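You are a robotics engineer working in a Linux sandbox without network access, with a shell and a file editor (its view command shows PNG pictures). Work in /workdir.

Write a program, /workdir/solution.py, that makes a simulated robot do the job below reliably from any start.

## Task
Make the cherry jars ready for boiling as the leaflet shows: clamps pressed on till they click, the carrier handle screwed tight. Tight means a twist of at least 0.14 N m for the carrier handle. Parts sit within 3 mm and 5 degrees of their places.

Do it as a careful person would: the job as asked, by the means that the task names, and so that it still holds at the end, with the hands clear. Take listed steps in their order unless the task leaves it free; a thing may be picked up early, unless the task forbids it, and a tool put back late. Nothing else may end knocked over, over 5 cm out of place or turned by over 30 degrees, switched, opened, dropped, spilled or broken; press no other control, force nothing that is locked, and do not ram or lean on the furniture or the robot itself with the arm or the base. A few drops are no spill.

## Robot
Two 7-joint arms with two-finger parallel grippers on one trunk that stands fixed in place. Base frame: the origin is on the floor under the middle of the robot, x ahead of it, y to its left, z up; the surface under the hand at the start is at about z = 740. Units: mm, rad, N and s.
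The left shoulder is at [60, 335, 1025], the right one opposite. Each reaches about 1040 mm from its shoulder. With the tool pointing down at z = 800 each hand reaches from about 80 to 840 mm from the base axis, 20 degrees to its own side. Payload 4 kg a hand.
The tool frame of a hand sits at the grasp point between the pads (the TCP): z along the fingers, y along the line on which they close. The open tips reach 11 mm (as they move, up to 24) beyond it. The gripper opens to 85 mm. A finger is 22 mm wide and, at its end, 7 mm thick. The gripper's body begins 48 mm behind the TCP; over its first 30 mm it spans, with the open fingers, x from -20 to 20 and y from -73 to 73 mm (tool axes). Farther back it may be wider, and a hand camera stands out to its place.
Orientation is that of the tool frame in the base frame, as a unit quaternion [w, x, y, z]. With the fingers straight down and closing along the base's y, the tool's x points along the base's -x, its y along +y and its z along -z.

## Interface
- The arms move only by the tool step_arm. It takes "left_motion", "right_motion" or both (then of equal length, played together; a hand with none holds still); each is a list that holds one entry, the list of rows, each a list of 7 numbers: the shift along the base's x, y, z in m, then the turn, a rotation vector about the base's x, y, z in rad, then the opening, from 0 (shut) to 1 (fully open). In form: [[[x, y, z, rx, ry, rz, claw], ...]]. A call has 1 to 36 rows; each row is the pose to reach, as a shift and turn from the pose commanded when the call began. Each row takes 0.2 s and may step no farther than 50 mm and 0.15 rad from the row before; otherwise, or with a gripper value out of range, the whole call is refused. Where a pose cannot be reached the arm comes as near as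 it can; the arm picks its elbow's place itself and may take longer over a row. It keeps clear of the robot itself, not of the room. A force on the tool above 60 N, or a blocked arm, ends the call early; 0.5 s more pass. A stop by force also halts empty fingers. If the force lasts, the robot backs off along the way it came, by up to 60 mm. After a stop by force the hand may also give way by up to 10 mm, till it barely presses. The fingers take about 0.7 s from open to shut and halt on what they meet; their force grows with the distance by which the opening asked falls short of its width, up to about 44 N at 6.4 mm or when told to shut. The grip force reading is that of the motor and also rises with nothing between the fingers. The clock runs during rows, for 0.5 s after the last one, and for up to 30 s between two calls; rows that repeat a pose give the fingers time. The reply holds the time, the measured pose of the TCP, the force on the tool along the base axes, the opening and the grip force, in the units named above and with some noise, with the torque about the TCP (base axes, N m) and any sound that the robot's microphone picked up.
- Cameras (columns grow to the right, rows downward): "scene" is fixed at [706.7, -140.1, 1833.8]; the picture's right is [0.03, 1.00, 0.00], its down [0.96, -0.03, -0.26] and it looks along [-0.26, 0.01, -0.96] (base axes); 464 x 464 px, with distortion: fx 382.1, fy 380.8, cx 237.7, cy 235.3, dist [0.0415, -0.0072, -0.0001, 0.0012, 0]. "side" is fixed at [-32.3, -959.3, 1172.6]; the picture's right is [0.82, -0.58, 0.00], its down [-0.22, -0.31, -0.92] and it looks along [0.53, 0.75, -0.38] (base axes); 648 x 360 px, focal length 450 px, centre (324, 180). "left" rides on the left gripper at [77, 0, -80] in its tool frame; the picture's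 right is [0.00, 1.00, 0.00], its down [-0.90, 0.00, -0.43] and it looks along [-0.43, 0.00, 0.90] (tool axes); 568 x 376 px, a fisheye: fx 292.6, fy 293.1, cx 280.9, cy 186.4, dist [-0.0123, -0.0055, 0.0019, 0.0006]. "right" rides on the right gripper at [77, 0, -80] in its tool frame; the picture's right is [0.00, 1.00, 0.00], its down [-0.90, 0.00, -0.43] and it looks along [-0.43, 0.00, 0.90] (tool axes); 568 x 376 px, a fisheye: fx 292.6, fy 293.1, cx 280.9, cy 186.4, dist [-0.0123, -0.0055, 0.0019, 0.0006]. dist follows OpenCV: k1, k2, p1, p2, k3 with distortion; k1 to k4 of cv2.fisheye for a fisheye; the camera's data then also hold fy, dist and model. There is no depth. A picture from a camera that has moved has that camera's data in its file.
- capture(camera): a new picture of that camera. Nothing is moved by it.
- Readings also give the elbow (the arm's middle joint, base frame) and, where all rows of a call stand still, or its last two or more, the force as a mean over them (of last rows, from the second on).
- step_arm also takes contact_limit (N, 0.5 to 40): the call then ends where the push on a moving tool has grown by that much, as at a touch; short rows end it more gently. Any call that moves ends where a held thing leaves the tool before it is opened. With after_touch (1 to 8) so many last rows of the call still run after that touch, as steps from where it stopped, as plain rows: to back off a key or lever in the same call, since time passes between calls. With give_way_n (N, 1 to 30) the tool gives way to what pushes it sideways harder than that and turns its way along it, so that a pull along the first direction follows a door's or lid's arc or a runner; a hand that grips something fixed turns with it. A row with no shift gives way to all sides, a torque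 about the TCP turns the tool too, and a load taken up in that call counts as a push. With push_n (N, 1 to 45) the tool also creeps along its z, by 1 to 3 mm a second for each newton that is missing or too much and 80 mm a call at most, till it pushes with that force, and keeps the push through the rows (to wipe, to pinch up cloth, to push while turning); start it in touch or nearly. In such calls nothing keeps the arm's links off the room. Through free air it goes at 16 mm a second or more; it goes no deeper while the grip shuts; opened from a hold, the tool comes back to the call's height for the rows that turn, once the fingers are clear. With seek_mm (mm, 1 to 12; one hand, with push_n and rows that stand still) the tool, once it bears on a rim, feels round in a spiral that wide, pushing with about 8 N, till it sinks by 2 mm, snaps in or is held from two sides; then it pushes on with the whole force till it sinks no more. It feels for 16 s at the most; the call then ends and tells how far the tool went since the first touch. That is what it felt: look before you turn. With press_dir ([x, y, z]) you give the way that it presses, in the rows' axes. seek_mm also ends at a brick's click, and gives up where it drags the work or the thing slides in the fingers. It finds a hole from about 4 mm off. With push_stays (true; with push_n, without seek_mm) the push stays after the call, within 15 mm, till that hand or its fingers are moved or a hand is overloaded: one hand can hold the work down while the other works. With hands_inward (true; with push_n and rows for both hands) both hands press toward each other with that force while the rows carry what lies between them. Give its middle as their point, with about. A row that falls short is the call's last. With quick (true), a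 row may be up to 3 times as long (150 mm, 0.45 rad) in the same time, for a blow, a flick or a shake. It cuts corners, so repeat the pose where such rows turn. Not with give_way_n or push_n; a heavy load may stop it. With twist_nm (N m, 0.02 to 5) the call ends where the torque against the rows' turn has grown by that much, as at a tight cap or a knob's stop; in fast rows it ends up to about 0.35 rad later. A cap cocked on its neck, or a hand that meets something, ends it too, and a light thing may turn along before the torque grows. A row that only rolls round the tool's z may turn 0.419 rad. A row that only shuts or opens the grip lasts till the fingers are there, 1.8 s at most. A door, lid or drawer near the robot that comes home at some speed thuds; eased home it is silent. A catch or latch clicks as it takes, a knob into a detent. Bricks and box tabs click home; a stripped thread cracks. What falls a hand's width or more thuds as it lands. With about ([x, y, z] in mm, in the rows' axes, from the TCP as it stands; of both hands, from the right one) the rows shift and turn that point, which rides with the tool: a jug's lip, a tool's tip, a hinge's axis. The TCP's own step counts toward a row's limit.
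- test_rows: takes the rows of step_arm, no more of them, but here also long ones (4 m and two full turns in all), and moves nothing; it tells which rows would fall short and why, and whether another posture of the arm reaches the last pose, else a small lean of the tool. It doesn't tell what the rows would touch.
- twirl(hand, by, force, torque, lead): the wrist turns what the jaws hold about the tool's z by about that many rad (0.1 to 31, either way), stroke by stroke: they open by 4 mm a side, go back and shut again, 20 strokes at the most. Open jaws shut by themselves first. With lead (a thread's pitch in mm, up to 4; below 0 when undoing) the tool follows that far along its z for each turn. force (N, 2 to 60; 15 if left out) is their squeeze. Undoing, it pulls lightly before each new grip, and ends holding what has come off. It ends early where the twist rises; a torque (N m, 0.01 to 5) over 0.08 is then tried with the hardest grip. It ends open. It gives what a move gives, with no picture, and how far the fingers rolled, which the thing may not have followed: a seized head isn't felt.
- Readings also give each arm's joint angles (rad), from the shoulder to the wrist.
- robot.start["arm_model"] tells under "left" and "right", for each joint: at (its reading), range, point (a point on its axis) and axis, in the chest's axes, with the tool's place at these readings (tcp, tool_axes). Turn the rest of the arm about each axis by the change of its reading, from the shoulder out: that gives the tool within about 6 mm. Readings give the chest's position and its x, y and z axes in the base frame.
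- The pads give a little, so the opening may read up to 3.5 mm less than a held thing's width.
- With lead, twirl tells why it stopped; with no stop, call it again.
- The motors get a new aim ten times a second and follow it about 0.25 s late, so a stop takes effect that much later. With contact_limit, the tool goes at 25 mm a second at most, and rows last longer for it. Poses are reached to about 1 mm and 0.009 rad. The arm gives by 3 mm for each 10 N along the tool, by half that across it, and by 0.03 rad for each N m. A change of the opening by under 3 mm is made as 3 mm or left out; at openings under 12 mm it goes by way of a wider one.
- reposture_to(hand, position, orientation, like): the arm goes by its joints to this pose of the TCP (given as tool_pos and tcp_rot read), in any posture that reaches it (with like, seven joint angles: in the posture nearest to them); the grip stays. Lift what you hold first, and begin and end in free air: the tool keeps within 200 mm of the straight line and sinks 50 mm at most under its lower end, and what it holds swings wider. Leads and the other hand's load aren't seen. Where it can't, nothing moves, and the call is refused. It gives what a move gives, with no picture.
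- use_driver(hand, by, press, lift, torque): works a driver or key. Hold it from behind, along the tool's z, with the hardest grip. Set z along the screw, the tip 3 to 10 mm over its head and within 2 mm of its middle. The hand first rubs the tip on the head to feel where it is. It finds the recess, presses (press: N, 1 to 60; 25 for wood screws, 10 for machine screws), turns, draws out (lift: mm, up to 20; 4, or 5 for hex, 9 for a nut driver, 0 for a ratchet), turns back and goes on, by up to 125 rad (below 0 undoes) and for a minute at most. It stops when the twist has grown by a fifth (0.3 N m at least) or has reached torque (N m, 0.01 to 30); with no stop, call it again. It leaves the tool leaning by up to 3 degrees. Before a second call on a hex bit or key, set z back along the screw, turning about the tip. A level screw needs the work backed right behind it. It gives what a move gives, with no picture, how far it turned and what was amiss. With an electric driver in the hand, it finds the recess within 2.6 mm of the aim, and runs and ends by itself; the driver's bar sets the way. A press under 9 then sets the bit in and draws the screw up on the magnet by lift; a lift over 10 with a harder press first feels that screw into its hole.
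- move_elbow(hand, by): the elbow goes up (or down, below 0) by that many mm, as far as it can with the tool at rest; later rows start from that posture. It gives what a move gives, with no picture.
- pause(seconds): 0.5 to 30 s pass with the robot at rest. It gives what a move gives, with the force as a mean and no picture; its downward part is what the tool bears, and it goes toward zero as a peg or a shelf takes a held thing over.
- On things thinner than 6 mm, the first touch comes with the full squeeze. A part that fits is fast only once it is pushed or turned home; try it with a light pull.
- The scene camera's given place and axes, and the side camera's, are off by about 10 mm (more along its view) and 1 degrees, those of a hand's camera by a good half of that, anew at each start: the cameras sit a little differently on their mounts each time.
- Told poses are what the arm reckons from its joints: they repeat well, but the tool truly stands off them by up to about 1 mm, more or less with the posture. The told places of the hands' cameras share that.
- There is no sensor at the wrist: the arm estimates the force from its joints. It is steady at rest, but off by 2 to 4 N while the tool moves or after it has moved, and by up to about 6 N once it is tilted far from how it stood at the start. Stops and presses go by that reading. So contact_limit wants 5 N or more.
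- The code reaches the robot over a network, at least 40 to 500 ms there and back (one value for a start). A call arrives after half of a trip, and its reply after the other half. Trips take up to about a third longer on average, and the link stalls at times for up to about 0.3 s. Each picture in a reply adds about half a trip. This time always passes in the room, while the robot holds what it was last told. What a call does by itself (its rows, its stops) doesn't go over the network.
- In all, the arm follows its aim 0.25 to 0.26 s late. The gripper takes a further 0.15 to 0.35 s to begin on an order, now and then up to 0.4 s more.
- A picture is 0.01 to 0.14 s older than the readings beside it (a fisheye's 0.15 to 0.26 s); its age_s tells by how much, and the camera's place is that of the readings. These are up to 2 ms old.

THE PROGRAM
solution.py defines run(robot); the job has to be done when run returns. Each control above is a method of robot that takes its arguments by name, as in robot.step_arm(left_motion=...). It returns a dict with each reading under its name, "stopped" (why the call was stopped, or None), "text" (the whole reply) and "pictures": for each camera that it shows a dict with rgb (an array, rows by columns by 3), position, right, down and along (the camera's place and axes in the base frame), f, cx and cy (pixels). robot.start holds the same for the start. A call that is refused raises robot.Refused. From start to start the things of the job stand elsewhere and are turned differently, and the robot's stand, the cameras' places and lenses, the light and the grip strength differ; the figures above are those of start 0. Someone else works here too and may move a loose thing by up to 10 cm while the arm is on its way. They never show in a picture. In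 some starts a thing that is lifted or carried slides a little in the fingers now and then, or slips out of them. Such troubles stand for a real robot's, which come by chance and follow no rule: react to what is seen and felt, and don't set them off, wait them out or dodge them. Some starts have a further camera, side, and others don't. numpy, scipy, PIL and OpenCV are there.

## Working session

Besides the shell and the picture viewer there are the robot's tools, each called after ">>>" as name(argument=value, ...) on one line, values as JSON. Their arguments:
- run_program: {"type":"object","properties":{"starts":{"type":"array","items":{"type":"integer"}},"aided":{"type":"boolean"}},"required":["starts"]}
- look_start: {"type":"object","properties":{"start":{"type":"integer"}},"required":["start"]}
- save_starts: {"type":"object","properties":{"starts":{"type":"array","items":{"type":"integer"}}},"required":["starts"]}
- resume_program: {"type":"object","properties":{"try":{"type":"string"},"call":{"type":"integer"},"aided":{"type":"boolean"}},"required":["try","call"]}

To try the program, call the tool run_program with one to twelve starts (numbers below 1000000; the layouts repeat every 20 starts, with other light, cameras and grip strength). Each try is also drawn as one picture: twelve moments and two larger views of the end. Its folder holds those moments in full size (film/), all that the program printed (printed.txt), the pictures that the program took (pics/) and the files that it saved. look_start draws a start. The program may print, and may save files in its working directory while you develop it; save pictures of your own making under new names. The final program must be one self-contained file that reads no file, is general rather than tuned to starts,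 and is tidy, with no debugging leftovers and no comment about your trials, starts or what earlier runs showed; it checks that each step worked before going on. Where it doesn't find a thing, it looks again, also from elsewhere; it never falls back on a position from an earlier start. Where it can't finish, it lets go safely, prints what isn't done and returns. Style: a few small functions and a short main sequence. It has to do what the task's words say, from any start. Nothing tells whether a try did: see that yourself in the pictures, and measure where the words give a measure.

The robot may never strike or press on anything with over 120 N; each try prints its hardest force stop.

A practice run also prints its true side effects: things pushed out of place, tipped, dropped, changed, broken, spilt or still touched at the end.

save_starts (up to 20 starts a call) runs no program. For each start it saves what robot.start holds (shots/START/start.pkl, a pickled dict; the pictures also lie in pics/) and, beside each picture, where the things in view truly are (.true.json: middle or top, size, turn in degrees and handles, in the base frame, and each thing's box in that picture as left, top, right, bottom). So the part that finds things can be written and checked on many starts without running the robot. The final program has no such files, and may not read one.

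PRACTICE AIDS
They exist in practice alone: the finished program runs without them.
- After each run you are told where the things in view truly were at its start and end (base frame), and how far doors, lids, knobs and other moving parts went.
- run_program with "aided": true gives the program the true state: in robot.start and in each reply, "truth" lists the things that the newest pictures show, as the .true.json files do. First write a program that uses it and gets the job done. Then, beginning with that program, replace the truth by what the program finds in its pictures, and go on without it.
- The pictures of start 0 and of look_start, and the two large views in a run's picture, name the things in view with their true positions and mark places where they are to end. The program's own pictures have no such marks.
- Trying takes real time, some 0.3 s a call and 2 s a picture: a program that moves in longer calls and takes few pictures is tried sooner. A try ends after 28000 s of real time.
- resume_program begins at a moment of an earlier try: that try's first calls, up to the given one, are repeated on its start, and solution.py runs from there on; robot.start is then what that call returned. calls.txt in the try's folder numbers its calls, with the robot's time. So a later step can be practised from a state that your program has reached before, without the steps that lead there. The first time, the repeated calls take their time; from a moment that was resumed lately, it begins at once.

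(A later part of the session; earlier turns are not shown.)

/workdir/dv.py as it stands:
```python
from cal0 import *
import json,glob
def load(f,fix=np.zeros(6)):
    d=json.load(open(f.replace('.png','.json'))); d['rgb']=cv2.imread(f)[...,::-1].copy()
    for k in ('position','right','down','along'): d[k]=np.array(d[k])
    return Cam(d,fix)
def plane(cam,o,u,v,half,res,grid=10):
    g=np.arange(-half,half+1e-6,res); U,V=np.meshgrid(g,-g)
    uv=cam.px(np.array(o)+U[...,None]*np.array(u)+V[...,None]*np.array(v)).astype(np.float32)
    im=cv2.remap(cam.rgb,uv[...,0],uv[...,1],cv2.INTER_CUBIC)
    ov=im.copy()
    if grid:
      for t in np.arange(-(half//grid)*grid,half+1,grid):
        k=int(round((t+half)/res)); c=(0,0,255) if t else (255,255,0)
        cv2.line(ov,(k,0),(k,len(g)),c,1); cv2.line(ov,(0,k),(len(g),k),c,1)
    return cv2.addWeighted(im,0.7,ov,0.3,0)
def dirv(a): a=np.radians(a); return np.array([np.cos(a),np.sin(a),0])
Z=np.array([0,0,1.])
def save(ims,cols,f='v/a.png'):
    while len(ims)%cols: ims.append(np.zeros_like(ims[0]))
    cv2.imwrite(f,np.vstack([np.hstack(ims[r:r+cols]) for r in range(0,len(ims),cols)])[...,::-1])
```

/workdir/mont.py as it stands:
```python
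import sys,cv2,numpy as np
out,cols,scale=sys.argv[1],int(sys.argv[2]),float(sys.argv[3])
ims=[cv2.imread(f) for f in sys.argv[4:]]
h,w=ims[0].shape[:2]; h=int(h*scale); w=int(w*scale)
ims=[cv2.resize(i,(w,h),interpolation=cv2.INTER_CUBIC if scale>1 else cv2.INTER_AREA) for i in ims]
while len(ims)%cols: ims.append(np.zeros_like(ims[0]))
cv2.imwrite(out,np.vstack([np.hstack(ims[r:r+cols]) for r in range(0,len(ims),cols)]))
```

View /workdir/v/a.png

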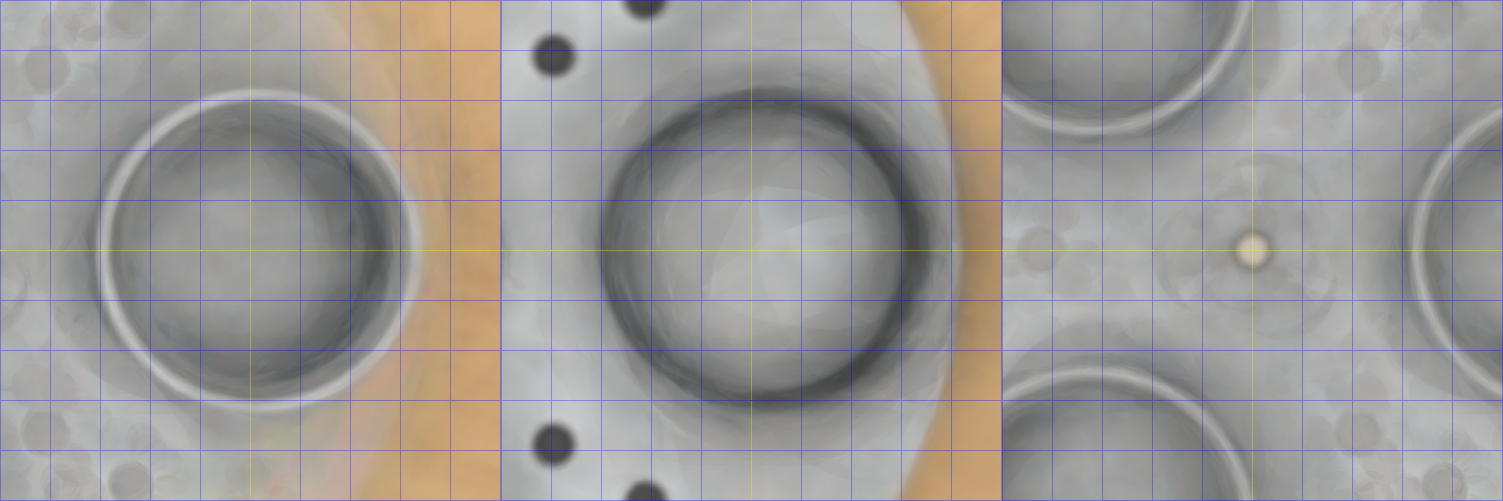

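```bash
cd /workdir; cat > base.py <<'E'
import numpy as np, cv2, pickle
from scipy.spatial.transform import Rotation as Rot
np.set_printoptions(precision=2,suppress=True,linewidth=170)
DOWN=np.diag([-1.,1,-1]); UP=np.array([0,0,1.]); rad=np.radians
def rz(a): return Rot.from_rotvec([0,0,a]).as_matrix()
def ry(a): return Rot.from_rotvec([0,a,0]).as_matrix()
def rx(a): return Rot.from_rotvec([a,0,0]).as_matrix()
def ori(yaw,pitch=0): return rz(rad(yaw))@ry(-rad(pitch))@DOWN
def dirv(a): a=rad(a); return np.array([np.cos(a),np.sin(a),0])
def unit(v):
    v=np.asarray(v,float); return v/np.linalg.norm(v)
def wrap(a): return (a+np.pi)%(2*np.pi)-np.pi
CAMP=np.array([77,0,-80.]); CAMA=unit([-0.43,0,0.9028])
def tip(w): return 24-57*(1-np.sqrt(1-((w/2-6.3)/57)**2))
def posture(sign,p,R):
    d=p-310*R[:,2]-[60,335*sign,1025]; n=np.linalg.norm(d); az=np.arctan2(d[1],d[0])
    el=np.arcsin(d[2]/n)-np.arccos(np.clip((n*n+314.3**2-420.8**2)/(2*n*314.3),-1,1))
    f=np.array([np.cos(el)*np.cos(az),np.cos(el)*np.sin(az),np.sin(el)])
    a=np.cross(f,R[:,2]); bend=np.arccos(f@R[:,2])
    return n,bend,np.arctan2(-a@R[:,0]*-1,a@R[:,1])%(2*np.pi),az
class Arm:
    def __init__(s,robot,side):
        s.robot,s.side,s.sign=robot,side,1 if side=='left' else -1; s.read(robot.start); s.open=min(85,s.width); s.cp,s.cR=s.p,s.R
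    def read(s,r):
        s.r=r; s.p=np.array(r[s.side+'_tool_pos'],float); w,x,y,z=r[s.side+'_tcp_rot']
        s.R=Rot.from_quat([x,y,z,w]).as_matrix(); s.width=r[s.side+'_width']; s.f=np.array(r[s.side+'_force']); s.q=np.array(r[s.side+'_joint angles']); s.g=r[s.side+'_gripper_force']; return r
    def sync(s,r): s.read(r); s.cp,s.cR=s.p,s.R; return r
    def go(s,p=None,R=None,open=None,v=40,w=0.13,hold=0,**kw):
        p=s.cp if p is None else np.array(p,float); R=s.cR if R is None else R
        if open is not None: s.open=open
        e0,e1=(Rot.from_matrix(M@DOWN).as_euler('ZYX') for M in (s.cR,R))
        a0,(_,_,roll,a1)=posture(s.sign,s.cp,s.cR)[3],posture(s.sign,p,R)
        want=roll-(np.pi-s.sign*s.q[6])+a1-a0
        d=wrap(e1-e0)
        if abs(d[0])>0.02 or np.linalg.norm(p-s.cp)>60: d[0]=want+wrap(d[0]-want)
        n=int(max(1,np.ceil(np.linalg.norm(p-s.cp)/v),np.ceil(np.linalg.norm(d)/w)))
        path=[(s.cp+(p-s.cp)*k/n,Rot.from_euler('ZYX',e0+d*k/n).as_matrix()@DOWN) for k in range(1,n+1)]
        path+=path[-1:]*hold
        while path:
            part,path=path[:22],path[22:]
            rows=[[*((a-s.cp)/1000),*Rot.from_matrix(b@s.cR.T).as_rotvec(),s.open/85] for a,b in part]
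            r=s.read(s.robot.step_arm(**{s.side+'_motion':[np.array(rows).tolist()]},**kw))
            s.cp,s.cR=part[-1]
            if r['stopped'] or 'push_n' in kw or np.linalg.norm(s.p-s.cp)>8:
                s.sync(r); print('  STOP',r['stopped'],s.p-part[-1][0]); break
        return r
    def by(s,d,**kw): return s.go(s.cp+np.array(d),**kw)
    def over(s,p,R,open=None,z=900):
        if s.cp[2]<z-1: s.go([*s.cp[:2],z])
        s.go([p[0],p[1],max(z,p[2])],R,open); 
        if p[2]<z: s.go(p,R)
    def pic(s,cam=None):
        r=s.read(s.robot.capture(camera=cam or s.side)); return r['pictures'][cam or s.side]
    def say(s,n): 
        extra=[l for l in s.r['text'].split('\n') if not l.startswith(('left_','right_','chest','time'))]
        print(n,'p',s.p,'err',s.p-s.cp,'f',s.f,'w',s.width,'g',s.g,extra)
    def truth(s,name,near,cam=None):
        s.pic(cam); T=[t for t in s.r['truth'] if t['name']==name]
        if not T: print('   TRUE none'); return
        t=min(T,key=lambda t:np.linalg.norm(np.array(t['centre'][:2])-near[:2])); print('   TRUE',name,t['centre'],t['yaw'],t['tilt'],t['foot_top_z']); return t
E
cat > main.py <<'E'
def run(robot):
    L,A=Arm(robot,'left'),Arm(robot,'right')
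    L.go([330,300,1000],ori(25)); 
    print([posture(a.sign,a.p,a.R) for a in (L,A)],L.q,A.q)
    A.sync(robot.move_elbow(hand='right',by=100))
    R=ori(-45)
    A.over([570,-340,790],R)
    for w in (85,58,22,0):
        A.go([570,-340,770],open=w,hold=3); A.say('pre')
        A.go([570,-340,745],v=2,contact_limit=6); A.say(f'touch {w} {A.p[2]-740-tip(w):.1f}')
    A.go([570,-340,800]); t=A.cp.copy(); A.say('c')
    for k in range(3): A.by(t-A.p); A.say(f'corr {A.p-t}')
    C=np.array([454.3,-203.9,0]); cups=[C+64*dirv(21.3+90+120*k) for k in range(3)]
    for j,c in zip(([654,-104,0],[532,23,0]),cups):
        j=np.array(j); R=ori(-45)
        A.over(j+UP*815,R,85,z=880); A.go(open=0,hold=1); A.say('jar grip')
        A.by([0,0,110]); A.say('lift'); A.truth('cherry jar',j)
        A.go(c+UP*925); A.go(c+UP*848); A.pic(); A.go(c+UP*820,v=4,contact_limit=8); A.say('set')
        A.go(open=75,hold=1); A.say('open'); A.by([0,0,70]); A.truth('cherry jar',c)
    r=np.array([310,-451,0])+4.5*dirv(15); R=ori(195)
    A.over(r+UP*(759+tip(56)),R,72); A.pic()
    for w in (60,57,54,51):
        A.go(open=w,hold=2); A.say(f'ring {w}'); A.pic()
    A.by([0,0,30],v=10); A.say('lift'); A.truth('rubber ring',r)
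E
cat base.py main.py > solution.py
```

```text
(no output)
```

>>> run_program(starts=[0], aided=true)

```text
start 0: the program crashed; ended at 65 s after 26 calls; force stops 0; side effects: none; picture: runs/007_start0/film.png
truly, at the start (base frame, mm): jar carrier middle [454.0, -205.0, 754.0], turned 21.0 degrees; cherry jar middle [532.0, 22.0, 781.0], turned 64.0 degrees; rubber ring middle [310.0, -451.0, 763.0], turned -75.0 degrees; glass lid middle [590.0, 245.0, 745.0], turned -19.0 degrees; cherry jar middle [654.0, -105.0, 781.0], turned 173.0 degrees; rubber ring middle [333.0, -538.0, 763.0], turned -75.0 degrees; glass lid middle [631.0, 8.0, 745.0], turned -151.0 degrees; cherry jar middle [664.0, 116.0, 781.0], turned -96.0 degrees; rubber ring middle [356.0, -625.0, 763.0], turned -75.0 degrees; glass lid middle [395.0, 57.0, 745.0], turned -76.0 degrees; thermometer middle [569.0, -533.0, 798.0], turned -116.0 degrees; spring clamp middle [252.0, -136.0, 747.0], turned -115.0 degrees; spring clamp middle [319.0, 108.0, 747.0], turned -79.0 degrees; spring clamp middle [430.0, 187.0, 747.0], turned -78.0 degrees; carrier handle middle [706.0, -334.0, 754.0], turned 28.0 degrees; leaflet middle [840.0, -9.0, 873.0], turned -99.0 degrees
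truly, at the end (base frame, mm): jar carrier middle [454.0, -205.0, 754.0], turned 21.0 degrees; cherry jar middle [532.0, 22.0, 781.0], turned 64.0 degrees; rubber ring middle [310.0, -451.0, 763.0], turned -75.0 degrees; glass lid middle [590.0, 245.0, 745.0], turned -19.0 degrees; cherry jar middle [654.0, -105.0, 781.0], turned 173.0 degrees; rubber ring middle [333.0, -538.0, 763.0], turned -75.0 degrees; glass lid middle [631.0, 8.0, 745.0], turned -151.0 degrees; cherry jar middle [664.0, 116.0, 781.0], turned -96.0 degrees; rubber ring middle [356.0, -625.0, 763.0], turned -75.0 degrees; glass lid middle [395.0, 57.0, 745.0], turned -76.0 degrees; thermometer middle [569.0, -533.0, 798.0], turned -116.0 degrees; spring clamp middle [252.0, -136.0, 747.0], turned -115.0 degrees; spring clamp middle [319.0, 108.0, 747.0], turned -79.0 degrees; spring clamp middle [430.0, 187.0, 747.0], turned -78.0 degrees; carrier handle middle [706.0, -334.0, 754.0], turned 28.0 degrees; holder block middle [586.0, -497.0, 757.0], turned -116.0 degrees
e on the tool changed by as much as was asked; the commanded pose now lies on the row's line, as far along as the tool got [-0.2  0.8 19.1]
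touch 0 0.4 p [ 569.8 -339.2  764.1] err [0. 0. 0.] f [-0.3  0.6  2.9] w 0.0 g 32.7 ["right joints allow a turn about the tool's z of: [0.0, -6.283]", "stopped in row 6 (right hand): the force on the tool changed by as much as was asked; the commanded pose now lies on the row's line, as far along as the tool got"]
c p [ 570.  -340.3  800.2] err [ 0.  -0.3  0.2] f [-1.  -0.4  1.8] w 0.0 g 33.3 ["right joints allow a turn about the tool's z of: [0.0, -6.283]"]
corr [-0.5 -0.2 -0.3] p [ 569.5 -340.2  799.7] err [-0.5 -0.5 -0.1] f [-1.1 -0.3  2.3] w 0.0 g 32.7 ["right joints allow a turn about the tool's z of: [0.0, -6.283]"]
corr [ 0.5 -0.3 -0.2] p [ 570.5 -340.3  799.8] err [ 0.  -0.8 -0.3] f [-1.5  0.   2.8] w 0.0 g 32.8 ["right joints allow a turn about the tool's z of: [0.0, -6.283]"]
corr [ 0.5  0.9 -0.5] p [ 570.5 -339.1  799.5] err [ 0.5  0.1 -0.8] f [-0.7 -0.3  3.4] w 0.0 g 33.2 ["right joints allow a turn about the tool's z of: [0.0, -6.283]"]
  STOP None [ -69.8 -191.5   -0.2]
  STOP None [ -69.8 -189.5   63.1]
jar grip p [ 584.2 -293.5  878.2] err [0.  0.  0.1] f [ 0.8 -0.2  0.1] w 0.0 g 31.8 ["right joints allow a turn about the tool's z of: [0.0, -6.109]"]
  STOP None [ -1.5  -1.4 -60.6]
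lift p [ 582.7 -294.9  927.5] err [0. 0. 0.] f [2.  2.7 2.3] w 0.0 g 32.0 ['right hand out of reach, approached as far as the arm can: row 2 (row 2: joint 6, 7 at its end (1 is at the shoulder); short by 25.0 mm and 0.0 rad)', "right joints allow a turn about the tool's z of: [0.0, -6.283]"]
Traceback (most recent call last):
  File "solution.py", line 77, in run
    A.by([0,0,110]); A.say('lift'); A.truth('cherry jar',j)
                                    ~~~~~~~^^^^^^^^^^^^^^^^
  File "solution.py", line 58, in truth
    s.pic(cam); T=[t for t in s.r['truth'] if t['name']==name]
    ~~~~~^^^^^
  File "solution.py", line 53, in pic
    r=s.read(s.robot.capture(camera=cam or s.side)); return r['pictures'][cam or s.side]
  File "solution.py", line 25, in read
    s.r=r; s.p=np.array(r[s.side+'_tool_pos'],float); w,x,y,z=r[s.side+'_tcp_rot']
                        ~^^^^^^^^^^^^^^^^^^^^
KeyError: 'right_tool_pos'
```

```bash
cd /workdir; head -c 2500 $(ls -d runs/* | tail -1)/printed.txt
```

```text
[(np.float64(393.0657390038616), np.float64(1.1211833260387407), np.float64(5.704628561438477), np.float64(-0.13429493659346156)), (np.float64(569.6956437614624), np.float64(1.406500277474625), np.float64(0.265958413609698), np.float64(0.26427789053514555))] [ 1.27  0.86  2.17  2.08 -0.68  1.62 -2.52] [-0.31  0.49 -0.92  1.37  0.38  1.47  2.55]
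pre p [ 569.2 -340.6  769.9] err [-0.8 -0.6 -0.1] f [0.3 2.2 1.7] w 85.1 g 0.1 ["right joints allow a turn about the tool's z of: [0.0, -6.283]"]
  STOP stopped in row 12 (right hand): the force on the tool changed by as much as was asked; the commanded pose now lies on the row's line, as far along as the tool got [-0.3 -0.4  5.9]
touch 85 -0.1 p [ 569.7 -340.4  750.9] err [0. 0. 0.] f [0.  1.8 3.9] w 85.1 g 0.6 ["right joints allow a turn about the tool's z of: [0.0, -6.283]", "stopped in row 12 (right hand): the force on the tool changed by as much as was asked; the commanded pose now lies on the row's line, as far along as the tool got"]
pre p [ 570.6 -340.4  770. ] err [ 0.6 -0.4  0. ] f [ 0.9  1.2 -0.6] w 58.5 g 0.1 ["right joints allow a turn about the tool's z of: [0.0, -6.283]"]
  STOP stopped in row 7 (right hand): the force on the tool changed by as much as was asked; the commanded pose now lies on the row's line, as far along as the tool got [ 0.4 -0.3 14.4]
touch 58 0.1 p [ 570.4 -340.3  759.4] err [0. 0. 0.] f [0.9 2.  2.8] w 58.5 g 0.1 ["right joints allow a turn about the tool's z of: [0.0, -6.283]", "stopped in row 7 (right hand): the force on the tool changed by as much as was asked; the commanded pose now lies on the row's line, as far along as the tool got"]
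pre p [ 570.1 -340.3  770.2] err [ 0.1 -0.3  0.2] f [0.4 2.5 0.4] w 22.4 g 0.1 ["right joints allow a turn about the tool's z of: [0.0, -6.283]"]
  STOP stopped in row 6 (right hand): the force on the tool changed by as much as was asked; the commanded pose now lies on the row's line, as far along as the tool got [ 0.1 -0.3 19. ]
touch 22 0.2 p [ 570.1 -340.3  764. ] err [0. 0. 0.] f [-0.5  1.9  2.2] w 22.4 g 0.0 ["right joints allow a turn about the tool's z of: [0.0, -6.283]", "stopped in row 6 (right hand): the force on the tool changed by as much as was asked; the commanded pose now lies on the row's line, as far along as the tool got"]
pre p [ 569.9 -339.2  770.4] err [-0.1  0.8  0.4] f [0.4 0.1 1.2] w 0.0 g 32.8 ["right joints allow a turn about the tool's z of: [0.0, -6.283]"]
  STOP stopped in row 6 (right hand): the force on the tool 
```

```bash
cd /workdir; python3 - <<'E'
s=open('base.py').read()
s=s.replace("np.arctan2(-a@R[:,0]*-1,a@R[:,1])","np.arctan2(-a@R[:,0],a@R[:,1])")
s=s.replace("r=s.read(s.robot.capture(camera=cam or s.side)); return","r=s.shot=s.robot.capture(camera=cam or s.side); return").replace("s.r['truth']","s.shot['truth']")
s=s.replace("('left_','right_','chest','time')","('left_','right_','chest','time','right joints','left joints','stopped')").replace("r['stopped'],s.p-part","str(r['stopped'])[:75],s.p-part")
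open('base.py','w').write(s)
s=open('main.py').read()
a=s.index("    R=ori(-45)\n    A.over([570"); b=s.index("    C=np.array([454.3")
s=s[:a]+s[b:]
s=s.replace("print([posture(a.sign,a.p,a.R) for a in (L,A)],L.q,A.q)","print(np.array([posture(a.sign,a.p,a.R) for a in (L,A)]),L.q,A.q)")
open('main.py','w').write(s)
E
cat base.py main.py > solution.py
```

```text
(no output)
```

>>> run_program(starts=[0], aided=true)

```text
start 0: the program ran to its end; ended at 62 s after 40 calls; force stops 0; side effects: none; picture: runs/008_start0/film.png
truly, at the start (base frame, mm): jar carrier middle [454.0, -205.0, 754.0], turned 21.0 degrees; cherry jar middle [532.0, 22.0, 781.0], turned 64.0 degrees; rubber ring middle [310.0, -451.0, 763.0], turned -75.0 degrees; glass lid middle [590.0, 245.0, 745.0], turned -19.0 degrees; cherry jar middle [654.0, -105.0, 781.0], turned 173.0 degrees; rubber ring middle [333.0, -538.0, 763.0], turned -75.0 degrees; glass lid middle [631.0, 8.0, 745.0], turned -151.0 degrees; cherry jar middle [664.0, 116.0, 781.0], turned -96.0 degrees; rubber ring middle [356.0, -625.0, 763.0], turned -75.0 degrees; glass lid middle [395.0, 57.0, 745.0], turned -76.0 degrees; thermometer middle [569.0, -533.0, 798.0], turned -116.0 degrees; spring clamp middle [252.0, -136.0, 747.0], turned -115.0 degrees; spring clamp middle [319.0, 108.0, 747.0], turned -79.0 degrees; spring clamp middle [430.0, 187.0, 747.0], turned -78.0 degrees; carrier handle middle [706.0, -334.0, 754.0], turned 28.0 degrees; leaflet middle [840.0, -9.0, 873.0], turned -99.0 degrees
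truly, at the end (base frame, mm): jar carrier middle [454.0, -205.0, 754.0], turned 21.0 degrees; cherry jar middle [415.0, -254.0, 791.0], turned 64.0 degrees; rubber ring middle [309.0, -452.0, 763.0], turned -76.0 degrees; glass lid middle [590.0, 245.0, 745.0], turned -19.0 degrees; cherry jar middle [431.0, -145.0, 791.0], turned 173.0 degrees; rubber ring middle [333.0, -538.0, 763.0], turned -75.0 degrees; glass lid middle [631.0, 8.0, 745.0], turned -151.0 degrees; cherry jar middle [664.0, 116.0, 781.0], turned -96.0 degrees; rubber ring middle [356.0, -625.0, 763.0], turned -75.0 degrees; glass lid middle [395.0, 57.0, 745.0], turned -76.0 degrees; thermometer middle [569.0, -533.0, 798.0], turned -116.0 degrees; spring clamp middle [252.0, -136.0, 747.0], turned -115.0 degrees; spring clamp middle [319.0, 108.0, 747.0], turned -79.0 degrees; spring clamp middle [430.0, 187.0, 747.0], turned -78.0 degrees; carrier handle middle [706.0, -334.0, 754.0], turned 28.0 degrees; ring board middle [338.0, -537.0, 751.0], turned -75.0 degrees
[[392.91   1.12   0.57  -0.13]
 [569.7    1.41   6.02   0.26]] [-0.55 -0.02 -0.63  2.03 -0.01  1.12  2.62] [-0.31  0.49 -0.92  1.37  0.38  1.47  2.55]
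jar grip p [ 653.8 -104.8  815. ] err [-0.2 -0.8  0. ] f [0.7 1.6 2.1] w 58.8 g 42.7 []
lift p [ 653.6 -104.3  923.4] err [-0.4 -0.3 -1.6] f [ 0.6  1.9 -1.5] w 58.8 g 42.9 []
   TRUE cherry jar [654.0, -105.0, 891.0] 173.0 0 [850.0, 933.0]
  STOP stopped in row 7 (right hand): the force on the tool changed by as much as  [ 0.15 -0.43  5.2 ]
set p [ 431.2 -144.7  825.2] err [0. 0. 0.] f [ 1.3  0.6 -0.5] w 58.8 g 43.1 []
open p [ 431.3 -144.7  825.3] err [0.1 0.  0.1] f [1.4 0.7 1.7] w 74.8 g 0.0 []
   TRUE cherry jar [431.0, -145.0, 791.0] 173.0 0 [750.0, 833.0]
jar grip p [531.6  22.8 815.1] err [-0.4 -0.2  0.1] f [0.6 1.4 1.2] w 59.1 g 43.1 []
lift p [531.9  23.  925.3] err [-0.1  0.   0.3] f [ 0.9  1.5 -2.5] w 59.1 g 43.3 []
   TRUE cherry jar [533.0, 23.0, 892.0] 64.0 0 [850.0, 933.0]
  STOP stopped in row 7 (right hand): the force on the tool changed by as much as  [-0.28 -0.05  4.9 ]
set p [ 414.  -253.9  824.9] err [0. 0. 0.] f [1.1 1.6 0. ] w 59.1 g 42.8 []
open p [ 414.2 -253.8  825.1] err [0.2 0.1 0.2] f [1.3 1.4 2.2] w 75.3 g 0.0 []
   TRUE cherry jar [415.0, -254.0, 791.0] 64.0 0 [750.0, 833.0]
ring 60 p [ 314.1 -449.6  778.8] err [-0.25  0.24  0.09] f [-0.3 -0.6  4.3] w 60.5 g 0.0 []
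ring 57 p [ 314.1 -449.6  778.8] err [-0.25  0.24  0.09] f [-0.2 -0.5  4.4] w 57.7 g 0.8 []
ring 54 p [ 314.2 -449.6  778.9] err [-0.15  0.24  0.19] f [-0.1 -0.3  4.3] w 52.9 g 0.7 []
ring 51 p [ 314.1 -449.6  778.9] err [-0.25  0.24  0.19] f [-0.4 -0.4  4.7] w 50.1 g 0.8 []
lift p [ 314.4 -449.4  808.8] err [0.05 0.44 0.09] f [0.2 1.1 0.8] w 49.6 g 0.2 []
   TRUE rubber ring [309.0, -452.0, 763.0] -76.0 0 [762.0, 764.0]
```

```bash
cd /workdir; python3 mont.py v/a.png 3 1 $(ls runs/008_start0/pics/*right.png | sed -n '2p;3p;7p;8p;12p;13p')
```

```text
(no output)
```

View /workdir/v/a.png

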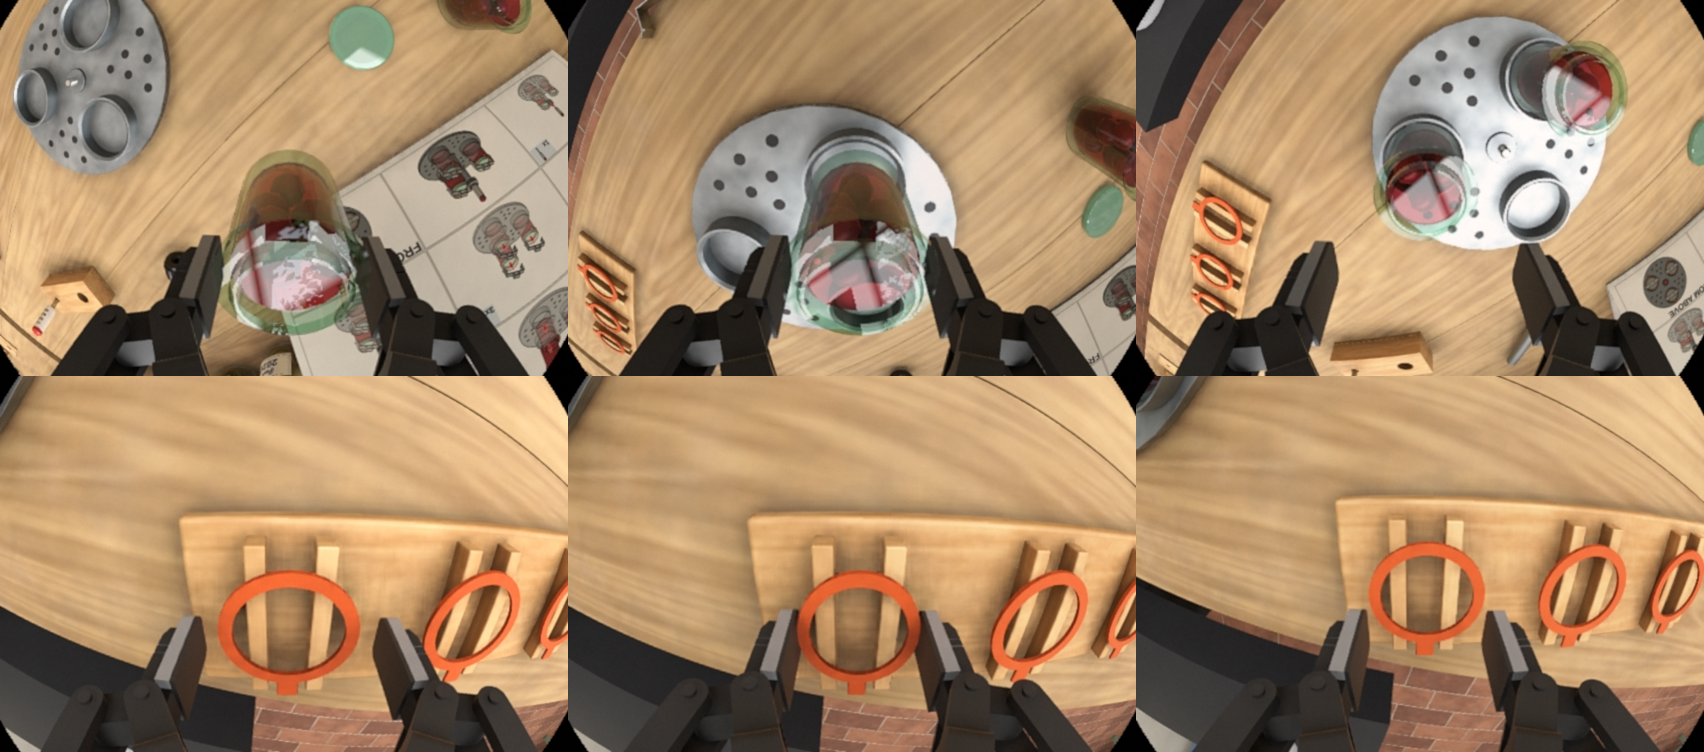

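```bash
cd /workdir; sed -n '22,32p' runs/008_start0/calls.txt | tr '\n' ';'; cat > main.py <<'E'
def run(robot):
    A=Arm(robot,'right')
    rings=[np.array(r)+4.5*dirv(15)+[0.3,0.8,0] for r in ([310,-451,0],[333,-538,0],[356,-625,0])]
    # tab grip
    r=rings[0]; R=ori(195); g=r-42*dirv(15)
    A.over(g+UP*792,R,18); A.pic(); A.go(g+UP*782,v=1,contact_limit=5); A.say('rail'); A.by([0,0,0.5]); A.say('up')
    A.go(open=0,hold=2); A.say('tab'); A.by([0,0,30],v=10); A.say('lift'); A.truth('rubber ring',r)
    c=np.array([431,-144.5,0]); A.over(c-42*dirv(15)+UP*(838+24),R,z=900); A.truth('rubber ring',c)
    A.go(c-42*dirv(15)+UP*845,v=1,contact_limit=5); A.say('down'); A.truth('rubber ring',c)
    A.go(open=20,hold=1); A.by([0,0,40]); A.truth('rubber ring',c)
    # wall grip
    r=rings[1]; R=ori(195); g=r+24.6*dirv(105)
    A.over(g+UP*792,R,20); A.go(g+UP*782,v=1,contact_limit=5); A.say('rail'); A.by([0,0,0.5]); A.say('up')
    A.go(open=0,hold=2); A.say('wall'); A.by([0,0,30],v=10); A.say('lift'); A.truth('rubber ring',r)
    A.by([0,0,-29],v=10); A.go(open=20,hold=1)
    r=rings[2]
    for w in (55,44):
        A.over(r+UP*(759+tip(w)),R,70,z=830); A.go(open=w,hold=2); A.say(f'outer {w}'); A.by([0,0,15],v=3); A.say('lift'); A.truth('rubber ring',r)
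        A.by([0,0,-15],v=5); A.go(open=70,hold=2)
    A.by([0,0,60])
E
cat base.py main.py > solution.py
```

```text
22 35.3 s capture;23 38.0 s step_arm;24 39.7 s step_arm;25 41.0 s step_arm;26 41.6 s capture;27 42.9 s step_arm;28 47.2 s step_arm;29 49.0 s step_arm;30 49.4 s capture;31 51.6 s step_arm;32 52.1 s capture;
```

>>> resume_program(try="008_start0", call=26, aided=true)

```text
start 0: the program ran to its end; ended at 120 s after 45 calls; force stops 0; side effects: none; picture: runs/009_start0/film.png
truly, at the start (base frame, mm): jar carrier middle [454.0, -205.0, 754.0], turned 21.0 degrees; cherry jar middle [532.0, 22.0, 781.0], turned 64.0 degrees; rubber ring middle [310.0, -451.0, 763.0], turned -75.0 degrees; glass lid middle [590.0, 245.0, 745.0], turned -19.0 degrees; cherry jar middle [654.0, -105.0, 781.0], turned 173.0 degrees; rubber ring middle [333.0, -538.0, 763.0], turned -75.0 degrees; glass lid middle [631.0, 8.0, 745.0], turned -151.0 degrees; cherry jar middle [664.0, 116.0, 781.0], turned -96.0 degrees; rubber ring middle [356.0, -625.0, 763.0], turned -75.0 degrees; glass lid middle [395.0, 57.0, 745.0], turned -76.0 degrees; thermometer middle [569.0, -533.0, 798.0], turned -116.0 degrees; spring clamp middle [252.0, -136.0, 747.0], turned -115.0 degrees; spring clamp middle [319.0, 108.0, 747.0], turned -79.0 degrees; spring clamp middle [430.0, 187.0, 747.0], turned -78.0 degrees; carrier handle middle [706.0, -334.0, 754.0], turned 28.0 degrees; leaflet middle [840.0, -9.0, 873.0], turned -99.0 degrees
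truly, at the end (base frame, mm): jar carrier middle [454.0, -205.0, 754.0], turned 21.0 degrees; cherry jar middle [415.0, -254.0, 791.0], turned 64.0 degrees; rubber ring middle [428.0, -151.0, 830.0], turned -38.0 degrees; glass lid middle [590.0, 245.0, 745.0], turned -19.0 degrees; cherry jar middle [431.0, -145.0, 791.0], turned 173.0 degrees; rubber ring middle [332.0, -532.0, 763.0], turned -76.0 degrees; glass lid middle [631.0, 8.0, 745.0], turned -151.0 degrees; cherry jar middle [664.0, 116.0, 781.0], turned -96.0 degrees; rubber ring middle [355.0, -624.0, 763.0], turned -75.0 degrees; glass lid middle [395.0, 57.0, 745.0], turned -76.0 degrees; thermometer middle [569.0, -533.0, 798.0], turned -116.0 degrees; spring clamp middle [252.0, -136.0, 747.0], turned -115.0 degrees; spring clamp middle [319.0, 108.0, 747.0], turned -79.0 degrees; spring clamp middle [430.0, 187.0, 747.0], turned -78.0 degrees; carrier handle middle [706.0, -334.0, 754.0], turned 28.0 degrees; ring board middle [338.0, -536.0, 751.0], turned -75.0 degrees
  STOP stopped in row 9 (right hand): the force on the tool changed by as much as  [-0.08  0.01  4.1 ]
rail p [ 274.  -459.9  786.1] err [0. 0. 0.] f [ 0.  -0.6  3.3] w 17.9 g 0.1 []
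up p [ 274.  -459.9  786.1] err [ 0.   0.  -0.5] f [ 0.  -0.7  3. ] w 17.9 g 0.0 []
tab p [ 274.  -459.9  786.1] err [ 0.   0.  -0.5] f [ 0.3 -1.   3. ] w 10.1 g 43.9 []
lift p [ 273.6 -459.3  816.8] err [-0.4  0.6  0.2] f [1.2 2.5 1.1] w 10.1 g 43.8 []
   TRUE rubber ring [309.0, -450.0, 794.0] -74.0 1 [792.0, 796.0]
  STOP stopped in row 1 (right hand): the held thing left the tool; the commanded  [1.07 0.17 0.1 ]
   TRUE rubber ring [431.0, -151.0, 832.0] -61.0 11 [824.0, 841.0]
down p [ 389.7 -155.   844.3] err [-0.73  0.37 -0.7 ] f [-0.2  1.6  2.8] w 0.0 g 35.5 []
   TRUE rubber ring [429.0, -151.0, 831.0] -53.0 9 [825.0, 838.0]
   TRUE rubber ring [428.0, -151.0, 830.0] -38.0 8 [823.0, 838.0]
  STOP stopped in row 9 (right hand): the force on the tool changed by as much as  [ 0.22 -0.03  4.2 ]
rail p [ 331.5 -512.3  786.2] err [0. 0. 0.] f [1.1 2.7 4.2] w 19.9 g 0.1 []
up p [ 331.5 -512.4  786.2] err [ 0.  -0.1 -0.5] f [1.1 2.7 4.2] w 19.9 g 0.1 []
wall p [ 331.5 -512.3  786.2] err [ 0.   0.  -0.5] f [1.3 2.5 3.1] w 0.0 g 35.7 []
lift p [ 330.7 -511.7  816.8] err [-0.8  0.6  0.1] f [2.1 0.9 0.9] w 0.0 g 35.0 []
   TRUE rubber ring [332.0, -532.0, 763.0] -75.0 0 [762.0, 764.0]
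outer 55 p [ 360.4 -622.   778.9] err [-0.25  1.04 -0.01] f [1.7 1.2 0.4] w 56.0 g 0.2 []
lift p [ 360.  -621.5  793.7] err [-0.65  1.54 -0.21] f [ 1.   1.6 -1. ] w 55.7 g 0.1 []
   TRUE rubber ring [356.0, -624.0, 763.0] -75.0 0 [762.0, 764.0]
outer 44 p [ 360.2 -622.2  780.9] err [-0.45  0.84  0.1 ] f [0.8 0.4 3.1] w 44.0 g 0.8 []
lift p [ 360.  -622.7  796.3] err [-0.65  0.34  0.5 ] f [-1.3  0.9  0. ] w 44.0 g 0.1 []
   TRUE rubber ring [355.0, -624.0, 763.0] -75.0 0 [762.0, 764.0]
```

```bash
cd /workdir; ls runs/009_start0/pics/*right.png | wc -l;  python3 mont.py v/a.png 3 1 $(ls runs/009_start0/pics/*right.png | tail -8 | sed -n '1,6p')
```

```text
9
```

View /workdir/v/a.png

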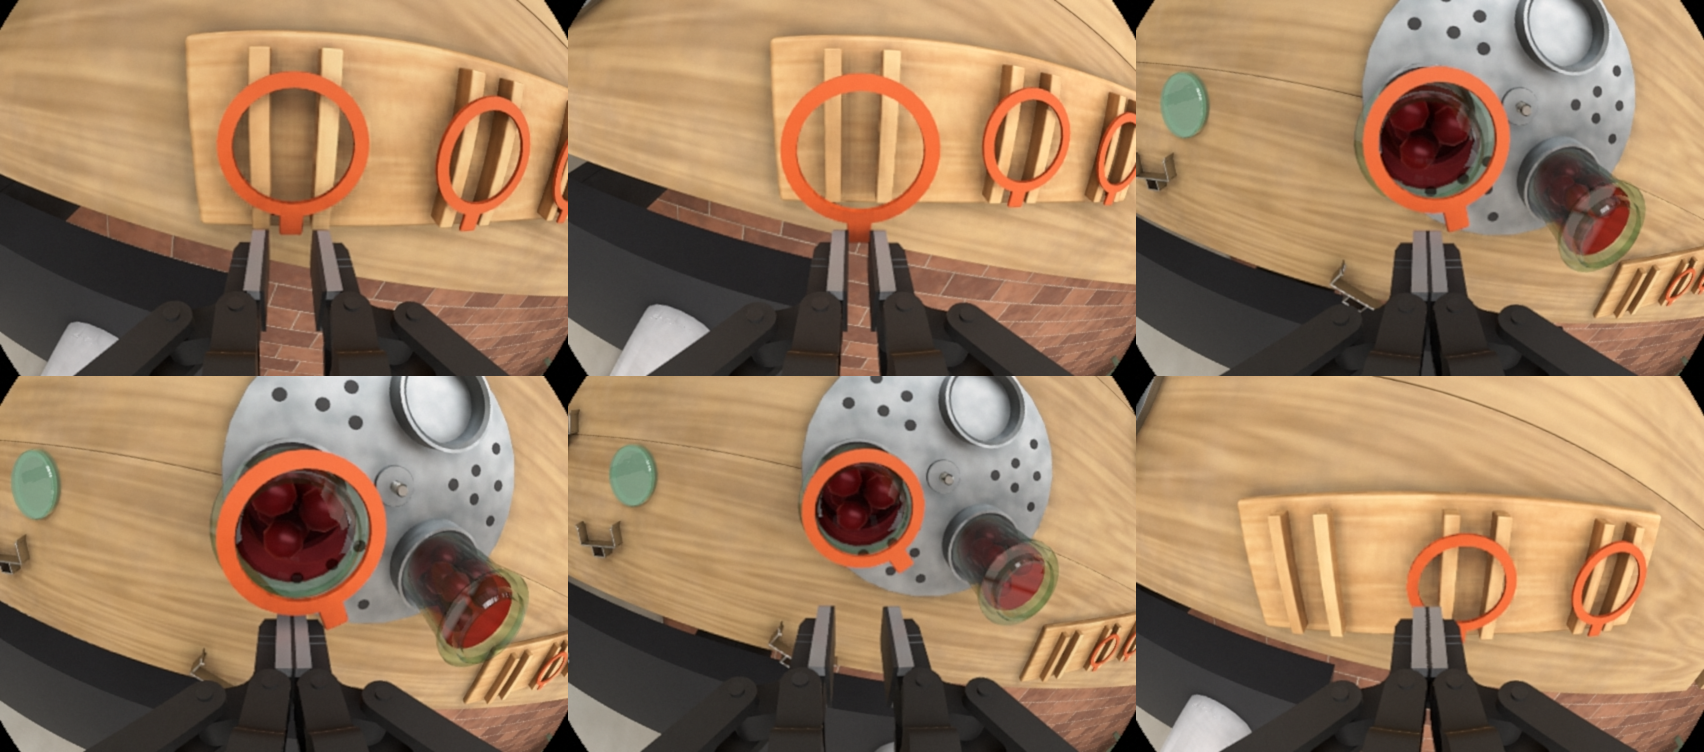

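```bash
cd /workdir; python3 -c "
from dv import *
fx=np.load('fix006.npy')
Rf=sorted(glob.glob('runs/005_start0/pics/*right.png'))[1:]
R=[load(f,fx) for f in Rf]
ims=[plane(R[9],[586,-497,775],dirv(-116),dirv(-26),75,0.3),plane(R[5],[706,-334,754],dirv(-62),dirv(28),75,0.3),plane(R[7],[676,-278,757],dirv(-62),dirv(28),25,0.1)]
save(ims,3)
"
```

```text
(no output)
```

View /workdir/v/a.png

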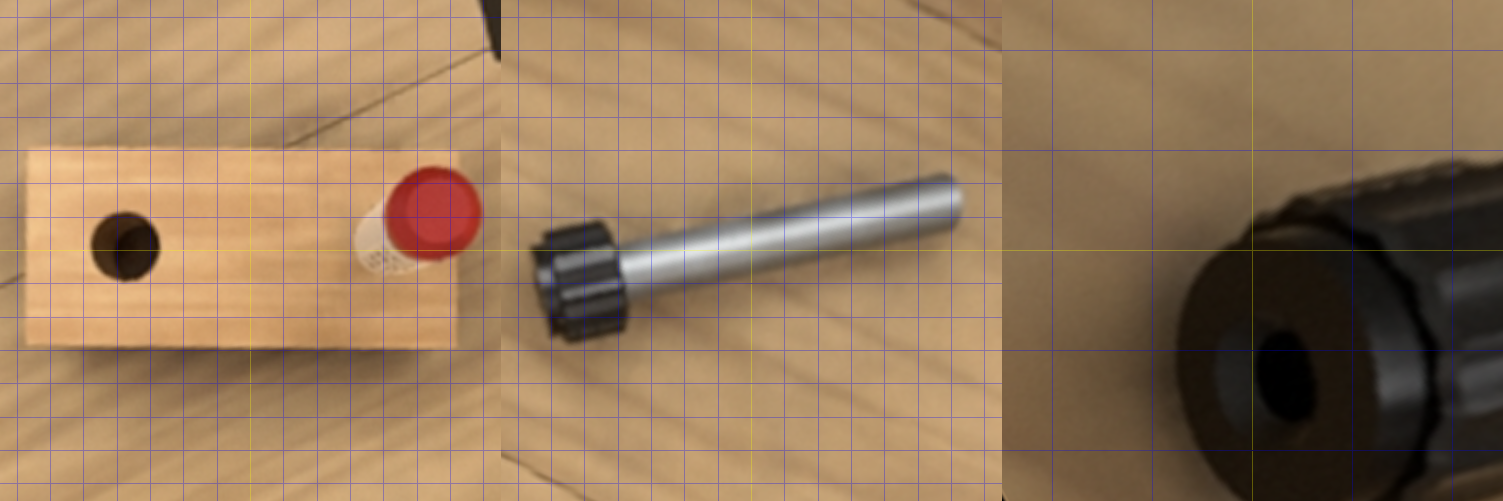

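```bash
cd /workdir; cat > main.py <<'E'
def run(robot):
    A=Arm(robot,'right')
    rings=[np.array(r)+4.5*dirv(15)+[0.3,0.8,0] for r in ([310,-451,0],[333,-538,0],[356,-625,0])]
    def shake():
        for k in range(2): A.by([0,0,38]); A.by([0,0,-38])
    r=rings[0]; R=ori(195); g=r-42*dirv(15)
    A.over(g+UP*792,R,18); A.go(g+UP*782,v=1,contact_limit=5); A.say('rail')
    A.go(open=8,hold=2); A.say('tab'); A.by([0,0,30],v=10); A.say('lift'); shake(); A.say('shaken'); A.truth('rubber ring',r)
    g=g-14*dirv(15); A.go(g+UP*787,v=10); A.go(open=20,hold=1); A.go(g+UP*778); A.go(open=0,hold=1); A.say('deep'); A.by([0,0,40],v=15); shake(); t=A.truth('rubber ring',r); A.say('shaken')
    c=np.array([431.2,-144.3,0]); A.over(c-42*dirv(15)+UP*(838+16),R,z=900); A.truth('rubber ring',c)
    A.go(c-42*dirv(15)+UP*840,v=1,contact_limit=5); A.say('down'); A.truth('rubber ring',c)
    A.go(open=20,hold=1); A.by([0,0,40]); A.truth('rubber ring',c)
    # lid
    l=np.array([395.3,57.8,0]); R=ori(-30)
    A.over(l+UP*(742+tip(58)),R,75); A.go(open=0,hold=1); A.say('lid'); A.over(c+UP*862,R); A.truth('glass lid',c)
    A.go(c+UP*842,v=1.5,contact_limit=6); A.say('down'); A.go(open=75,hold=1); A.by([0,0,50]); A.truth('glass lid',c)
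    # clamp
    k=np.array([252.3,-135.2,0]); b=dirv(155); R=ori(-25)
    A.over(k+b*(5.5+12.5)+UP*(741.5+24),R,40); A.pic(); A.go(open=0,hold=1); A.say('clamp')
    s=np.array([560,-350,0]); b=dirv(90); R=ori(-90)
    A.over(s+b*12.5+UP*770,R); A.go(s+b*12.5+UP*762,v=1.5,contact_limit=5); A.say('down'); A.go(open=40,hold=1); A.by([0,0,40]); A.truth('spring clamp',s)
    R=ori(-90,55); T=s+b*3.7+UP*750.5
    A.go(T-R[:,2]*55,R); A.pic(); A.go(T-R[:,2]*24,v=10); A.say('in'); A.go(open=0,hold=1); A.say('clamp'); A.by([0,0,50]); A.truth('spring clamp',s)
    R=ori(-90,-35); T=s+b*3.5+UP*(740+24.3+3.7)
    A.go(T-R[:,2]*24+UP*40,R); A.by([0,0,-34]); A.truth('spring clamp',s); A.by([0,0,-10],v=1.5,contact_limit=5); A.say('stand')
    A.go(open=40,hold=1); A.by(-R[:,2]*30,v=15); R=ori(-90); A.go(s+UP*830,R); A.truth('spring clamp',s)
    A.go(s+UP*(740+24.3+1+24),v=15); A.go(open=0,hold=1); A.say('top grip')
    R=ori(21.3-180+90); A.over(c+UP*895,R); A.truth('spring clamp',c)
    A.go(c+UP*855,v=2,contact_limit=6); A.say('touch'); A.truth('spring clamp',c)
    A.by([0,0,-16],v=1,contact_limit=35); A.say('push'); A.truth('spring clamp',c)
    A.go(open=40,hold=1); A.by([0,0,50]); A.truth('spring clamp',c)
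E
cat base.py main.py > solution.py
```

```text
(no output)
```

>>> resume_program(try="008_start0", call=26, aided=true)

```text
start 0: the program ran to its end; ended at 174 s after 80 calls; force stops 0; side effects: none; picture: runs/010_start0/film.png
truly, at the start (base frame, mm): jar carrier middle [454.0, -205.0, 754.0], turned 21.0 degrees; cherry jar middle [532.0, 22.0, 781.0], turned 64.0 degrees; rubber ring middle [310.0, -451.0, 763.0], turned -75.0 degrees; glass lid middle [590.0, 245.0, 745.0], turned -19.0 degrees; cherry jar middle [654.0, -105.0, 781.0], turned 173.0 degrees; rubber ring middle [333.0, -538.0, 763.0], turned -75.0 degrees; glass lid middle [631.0, 8.0, 745.0], turned -151.0 degrees; cherry jar middle [664.0, 116.0, 781.0], turned -96.0 degrees; rubber ring middle [356.0, -625.0, 763.0], turned -75.0 degrees; glass lid middle [395.0, 57.0, 745.0], turned -76.0 degrees; thermometer middle [569.0, -533.0, 798.0], turned -116.0 degrees; spring clamp middle [252.0, -136.0, 747.0], turned -115.0 degrees; spring clamp middle [319.0, 108.0, 747.0], turned -79.0 degrees; spring clamp middle [430.0, 187.0, 747.0], turned -78.0 degrees; carrier handle middle [706.0, -334.0, 754.0], turned 28.0 degrees; leaflet middle [840.0, -9.0, 873.0], turned -99.0 degrees
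truly, at the end (base frame, mm): jar carrier middle [454.0, -205.0, 754.0], turned 21.0 degrees; cherry jar middle [415.0, -254.0, 791.0], turned 64.0 degrees; rubber ring middle [309.0, -450.0, 763.0], turned -77.0 degrees; glass lid middle [590.0, 245.0, 745.0], turned -19.0 degrees; cherry jar middle [431.0, -145.0, 791.0], turned 173.0 degrees; rubber ring middle [333.0, -538.0, 763.0], turned -75.0 degrees; glass lid middle [631.0, 8.0, 745.0], turned -151.0 degrees; cherry jar middle [664.0, 116.0, 781.0], turned -96.0 degrees; rubber ring middle [356.0, -625.0, 763.0], turned -75.0 degrees; glass lid middle [432.0, -144.0, 833.0], turned -77.0 degrees; thermometer middle [569.0, -533.0, 798.0], turned -116.0 degrees; spring clamp middle [428.0, -135.0, 834.0], turned -159.0 degrees; spring clamp middle [319.0, 108.0, 747.0], turned -79.0 degrees; spring clamp middle [430.0, 187.0, 747.0], turned -78.0 degrees; carrier handle middle [706.0, -334.0, 754.0], turned 28.0 degrees; holder block middle [586.0, -497.0, 757.0], turned -116.0 degrees
62.0, 764.0]
deep p [ 260.8 -463.5  778.1] err [0.25 0.03 0.1 ] f [1.8 2.6 2.9] w 0.0 g 35.9 []
   TRUE rubber ring [309.0, -450.0, 763.0] -77.0 0 [762.0, 764.0]
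shaken p [ 260.4 -463.5  817.7] err [-0.15  0.03 -0.3 ] f [0.8 1.2 1.5] w 0.0 g 35.8 []
   TRUE rubber ring [309.0, -450.0, 763.0] -77.0 0 [762.0, 764.0]
down p [ 390.8 -155.   840. ] err [0.17 0.17 0.  ] f [2.  1.8 4.3] w 0.0 g 35.5 []
   TRUE rubber ring [309.0, -450.0, 763.0] -77.0 0 [762.0, 764.0]
   TRUE rubber ring [309.0, -450.0, 763.0] -77.0 0 [762.0, 764.0]
lid p [395.3  57.3 761.4] err [ 0.   -0.5   0.12] f [2.7 1.7 1.2] w 58.0 g 43.2 []
   TRUE glass lid [431.0, -144.0, 846.0] -76.0 0 [841.0, 852.0]
  STOP stopped in row 12 (right hand): the force on the tool changed by as much as [0.4 0.4 7.4]
down p [ 431.6 -143.9  849.4] err [0. 0. 0.] f [-1.   1.5  3.5] w 58.0 g 43.8 []
   TRUE glass lid [432.0, -144.0, 833.0] -76.0 0 [828.0, 839.0]
clamp p [ 235.7 -127.4  765.5] err [-0.29  0.19  0.  ] f [-1.   1.4  1.6] w 22.1 g 43.9 []
  STOP stopped in row 6 (right hand): the force on the tool changed by as much as  [-0.9 -0.3  3.4]
down p [ 559.1 -337.8  765.4] err [0. 0. 0.] f [1.3 2.7 2.9] w 22.1 g 44.1 []
   TRUE spring clamp [560.0, -357.0, 747.0] -180.0 90 [740.0, 754.0]
in p [ 562.1 -321.5  768.4] err [2.1  5.14 4.13] f [ 0.7  9.1 15.3] w 40.0 g 0.1 []
clamp p [ 561.6 -323.   768.5] err [1.6  3.64 4.23] f [ 1.2  7.2 13.8] w 22.1 g 44.3 []
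   TRUE spring clamp [560.0, -363.0, 794.0] 179.0 92 [786.0, 802.0]
   TRUE spring clamp [561.0, -341.0, 759.0] -180.0 2 [740.0, 777.0]
  STOP stopped in row 4 (right hand): the force on the tool changed by as much as  [ 0.6   0.07 10.94]
stand p [ 560.6 -360.2  794.6] err [0. 0. 0.] f [0.3 2.4 2. ] w 22.1 g 43.9 []
   TRUE spring clamp [561.0, -341.0, 758.0] -180.0 0 [740.0, 777.0]
top grip p [ 559.7 -349.6  789.1] err [-0.3  0.4 -0.2] f [0.9 0.8 2.3] w 22.1 g 43.7 []
   TRUE spring clamp [428.0, -136.0, 864.0] -159.0 0 [845.0, 882.0]
  STOP stopped in row 17 (right hand): the force on the tool changed by as much as [-0.5 -0.1 10.2]
touch p [ 430.7 -144.4  865.2] err [0. 0. 0.] f [ 0.  -0.3  3.1] w 22.1 g 43.8 []
   TRUE spring clamp [428.0, -136.0, 834.0] -159.0 0 [816.0, 853.0]
  STOP None [ 1.1  0.9 14.5]
push p [ 431.8 -143.5  863.7] err [0. 0. 0.] f [-4.9 -3.3 34.6] w 22.1 g 43.9 []
   TRUE spring clamp [429.0, -135.0, 834.0] -159.0 0 [815.0, 852.0]
  STOP None [ -1.2  -0.4 -14.5]
   TRUE spring clamp [428.0, -135.0, 834.0] -159.0 0 [816.0, 853.0]
```

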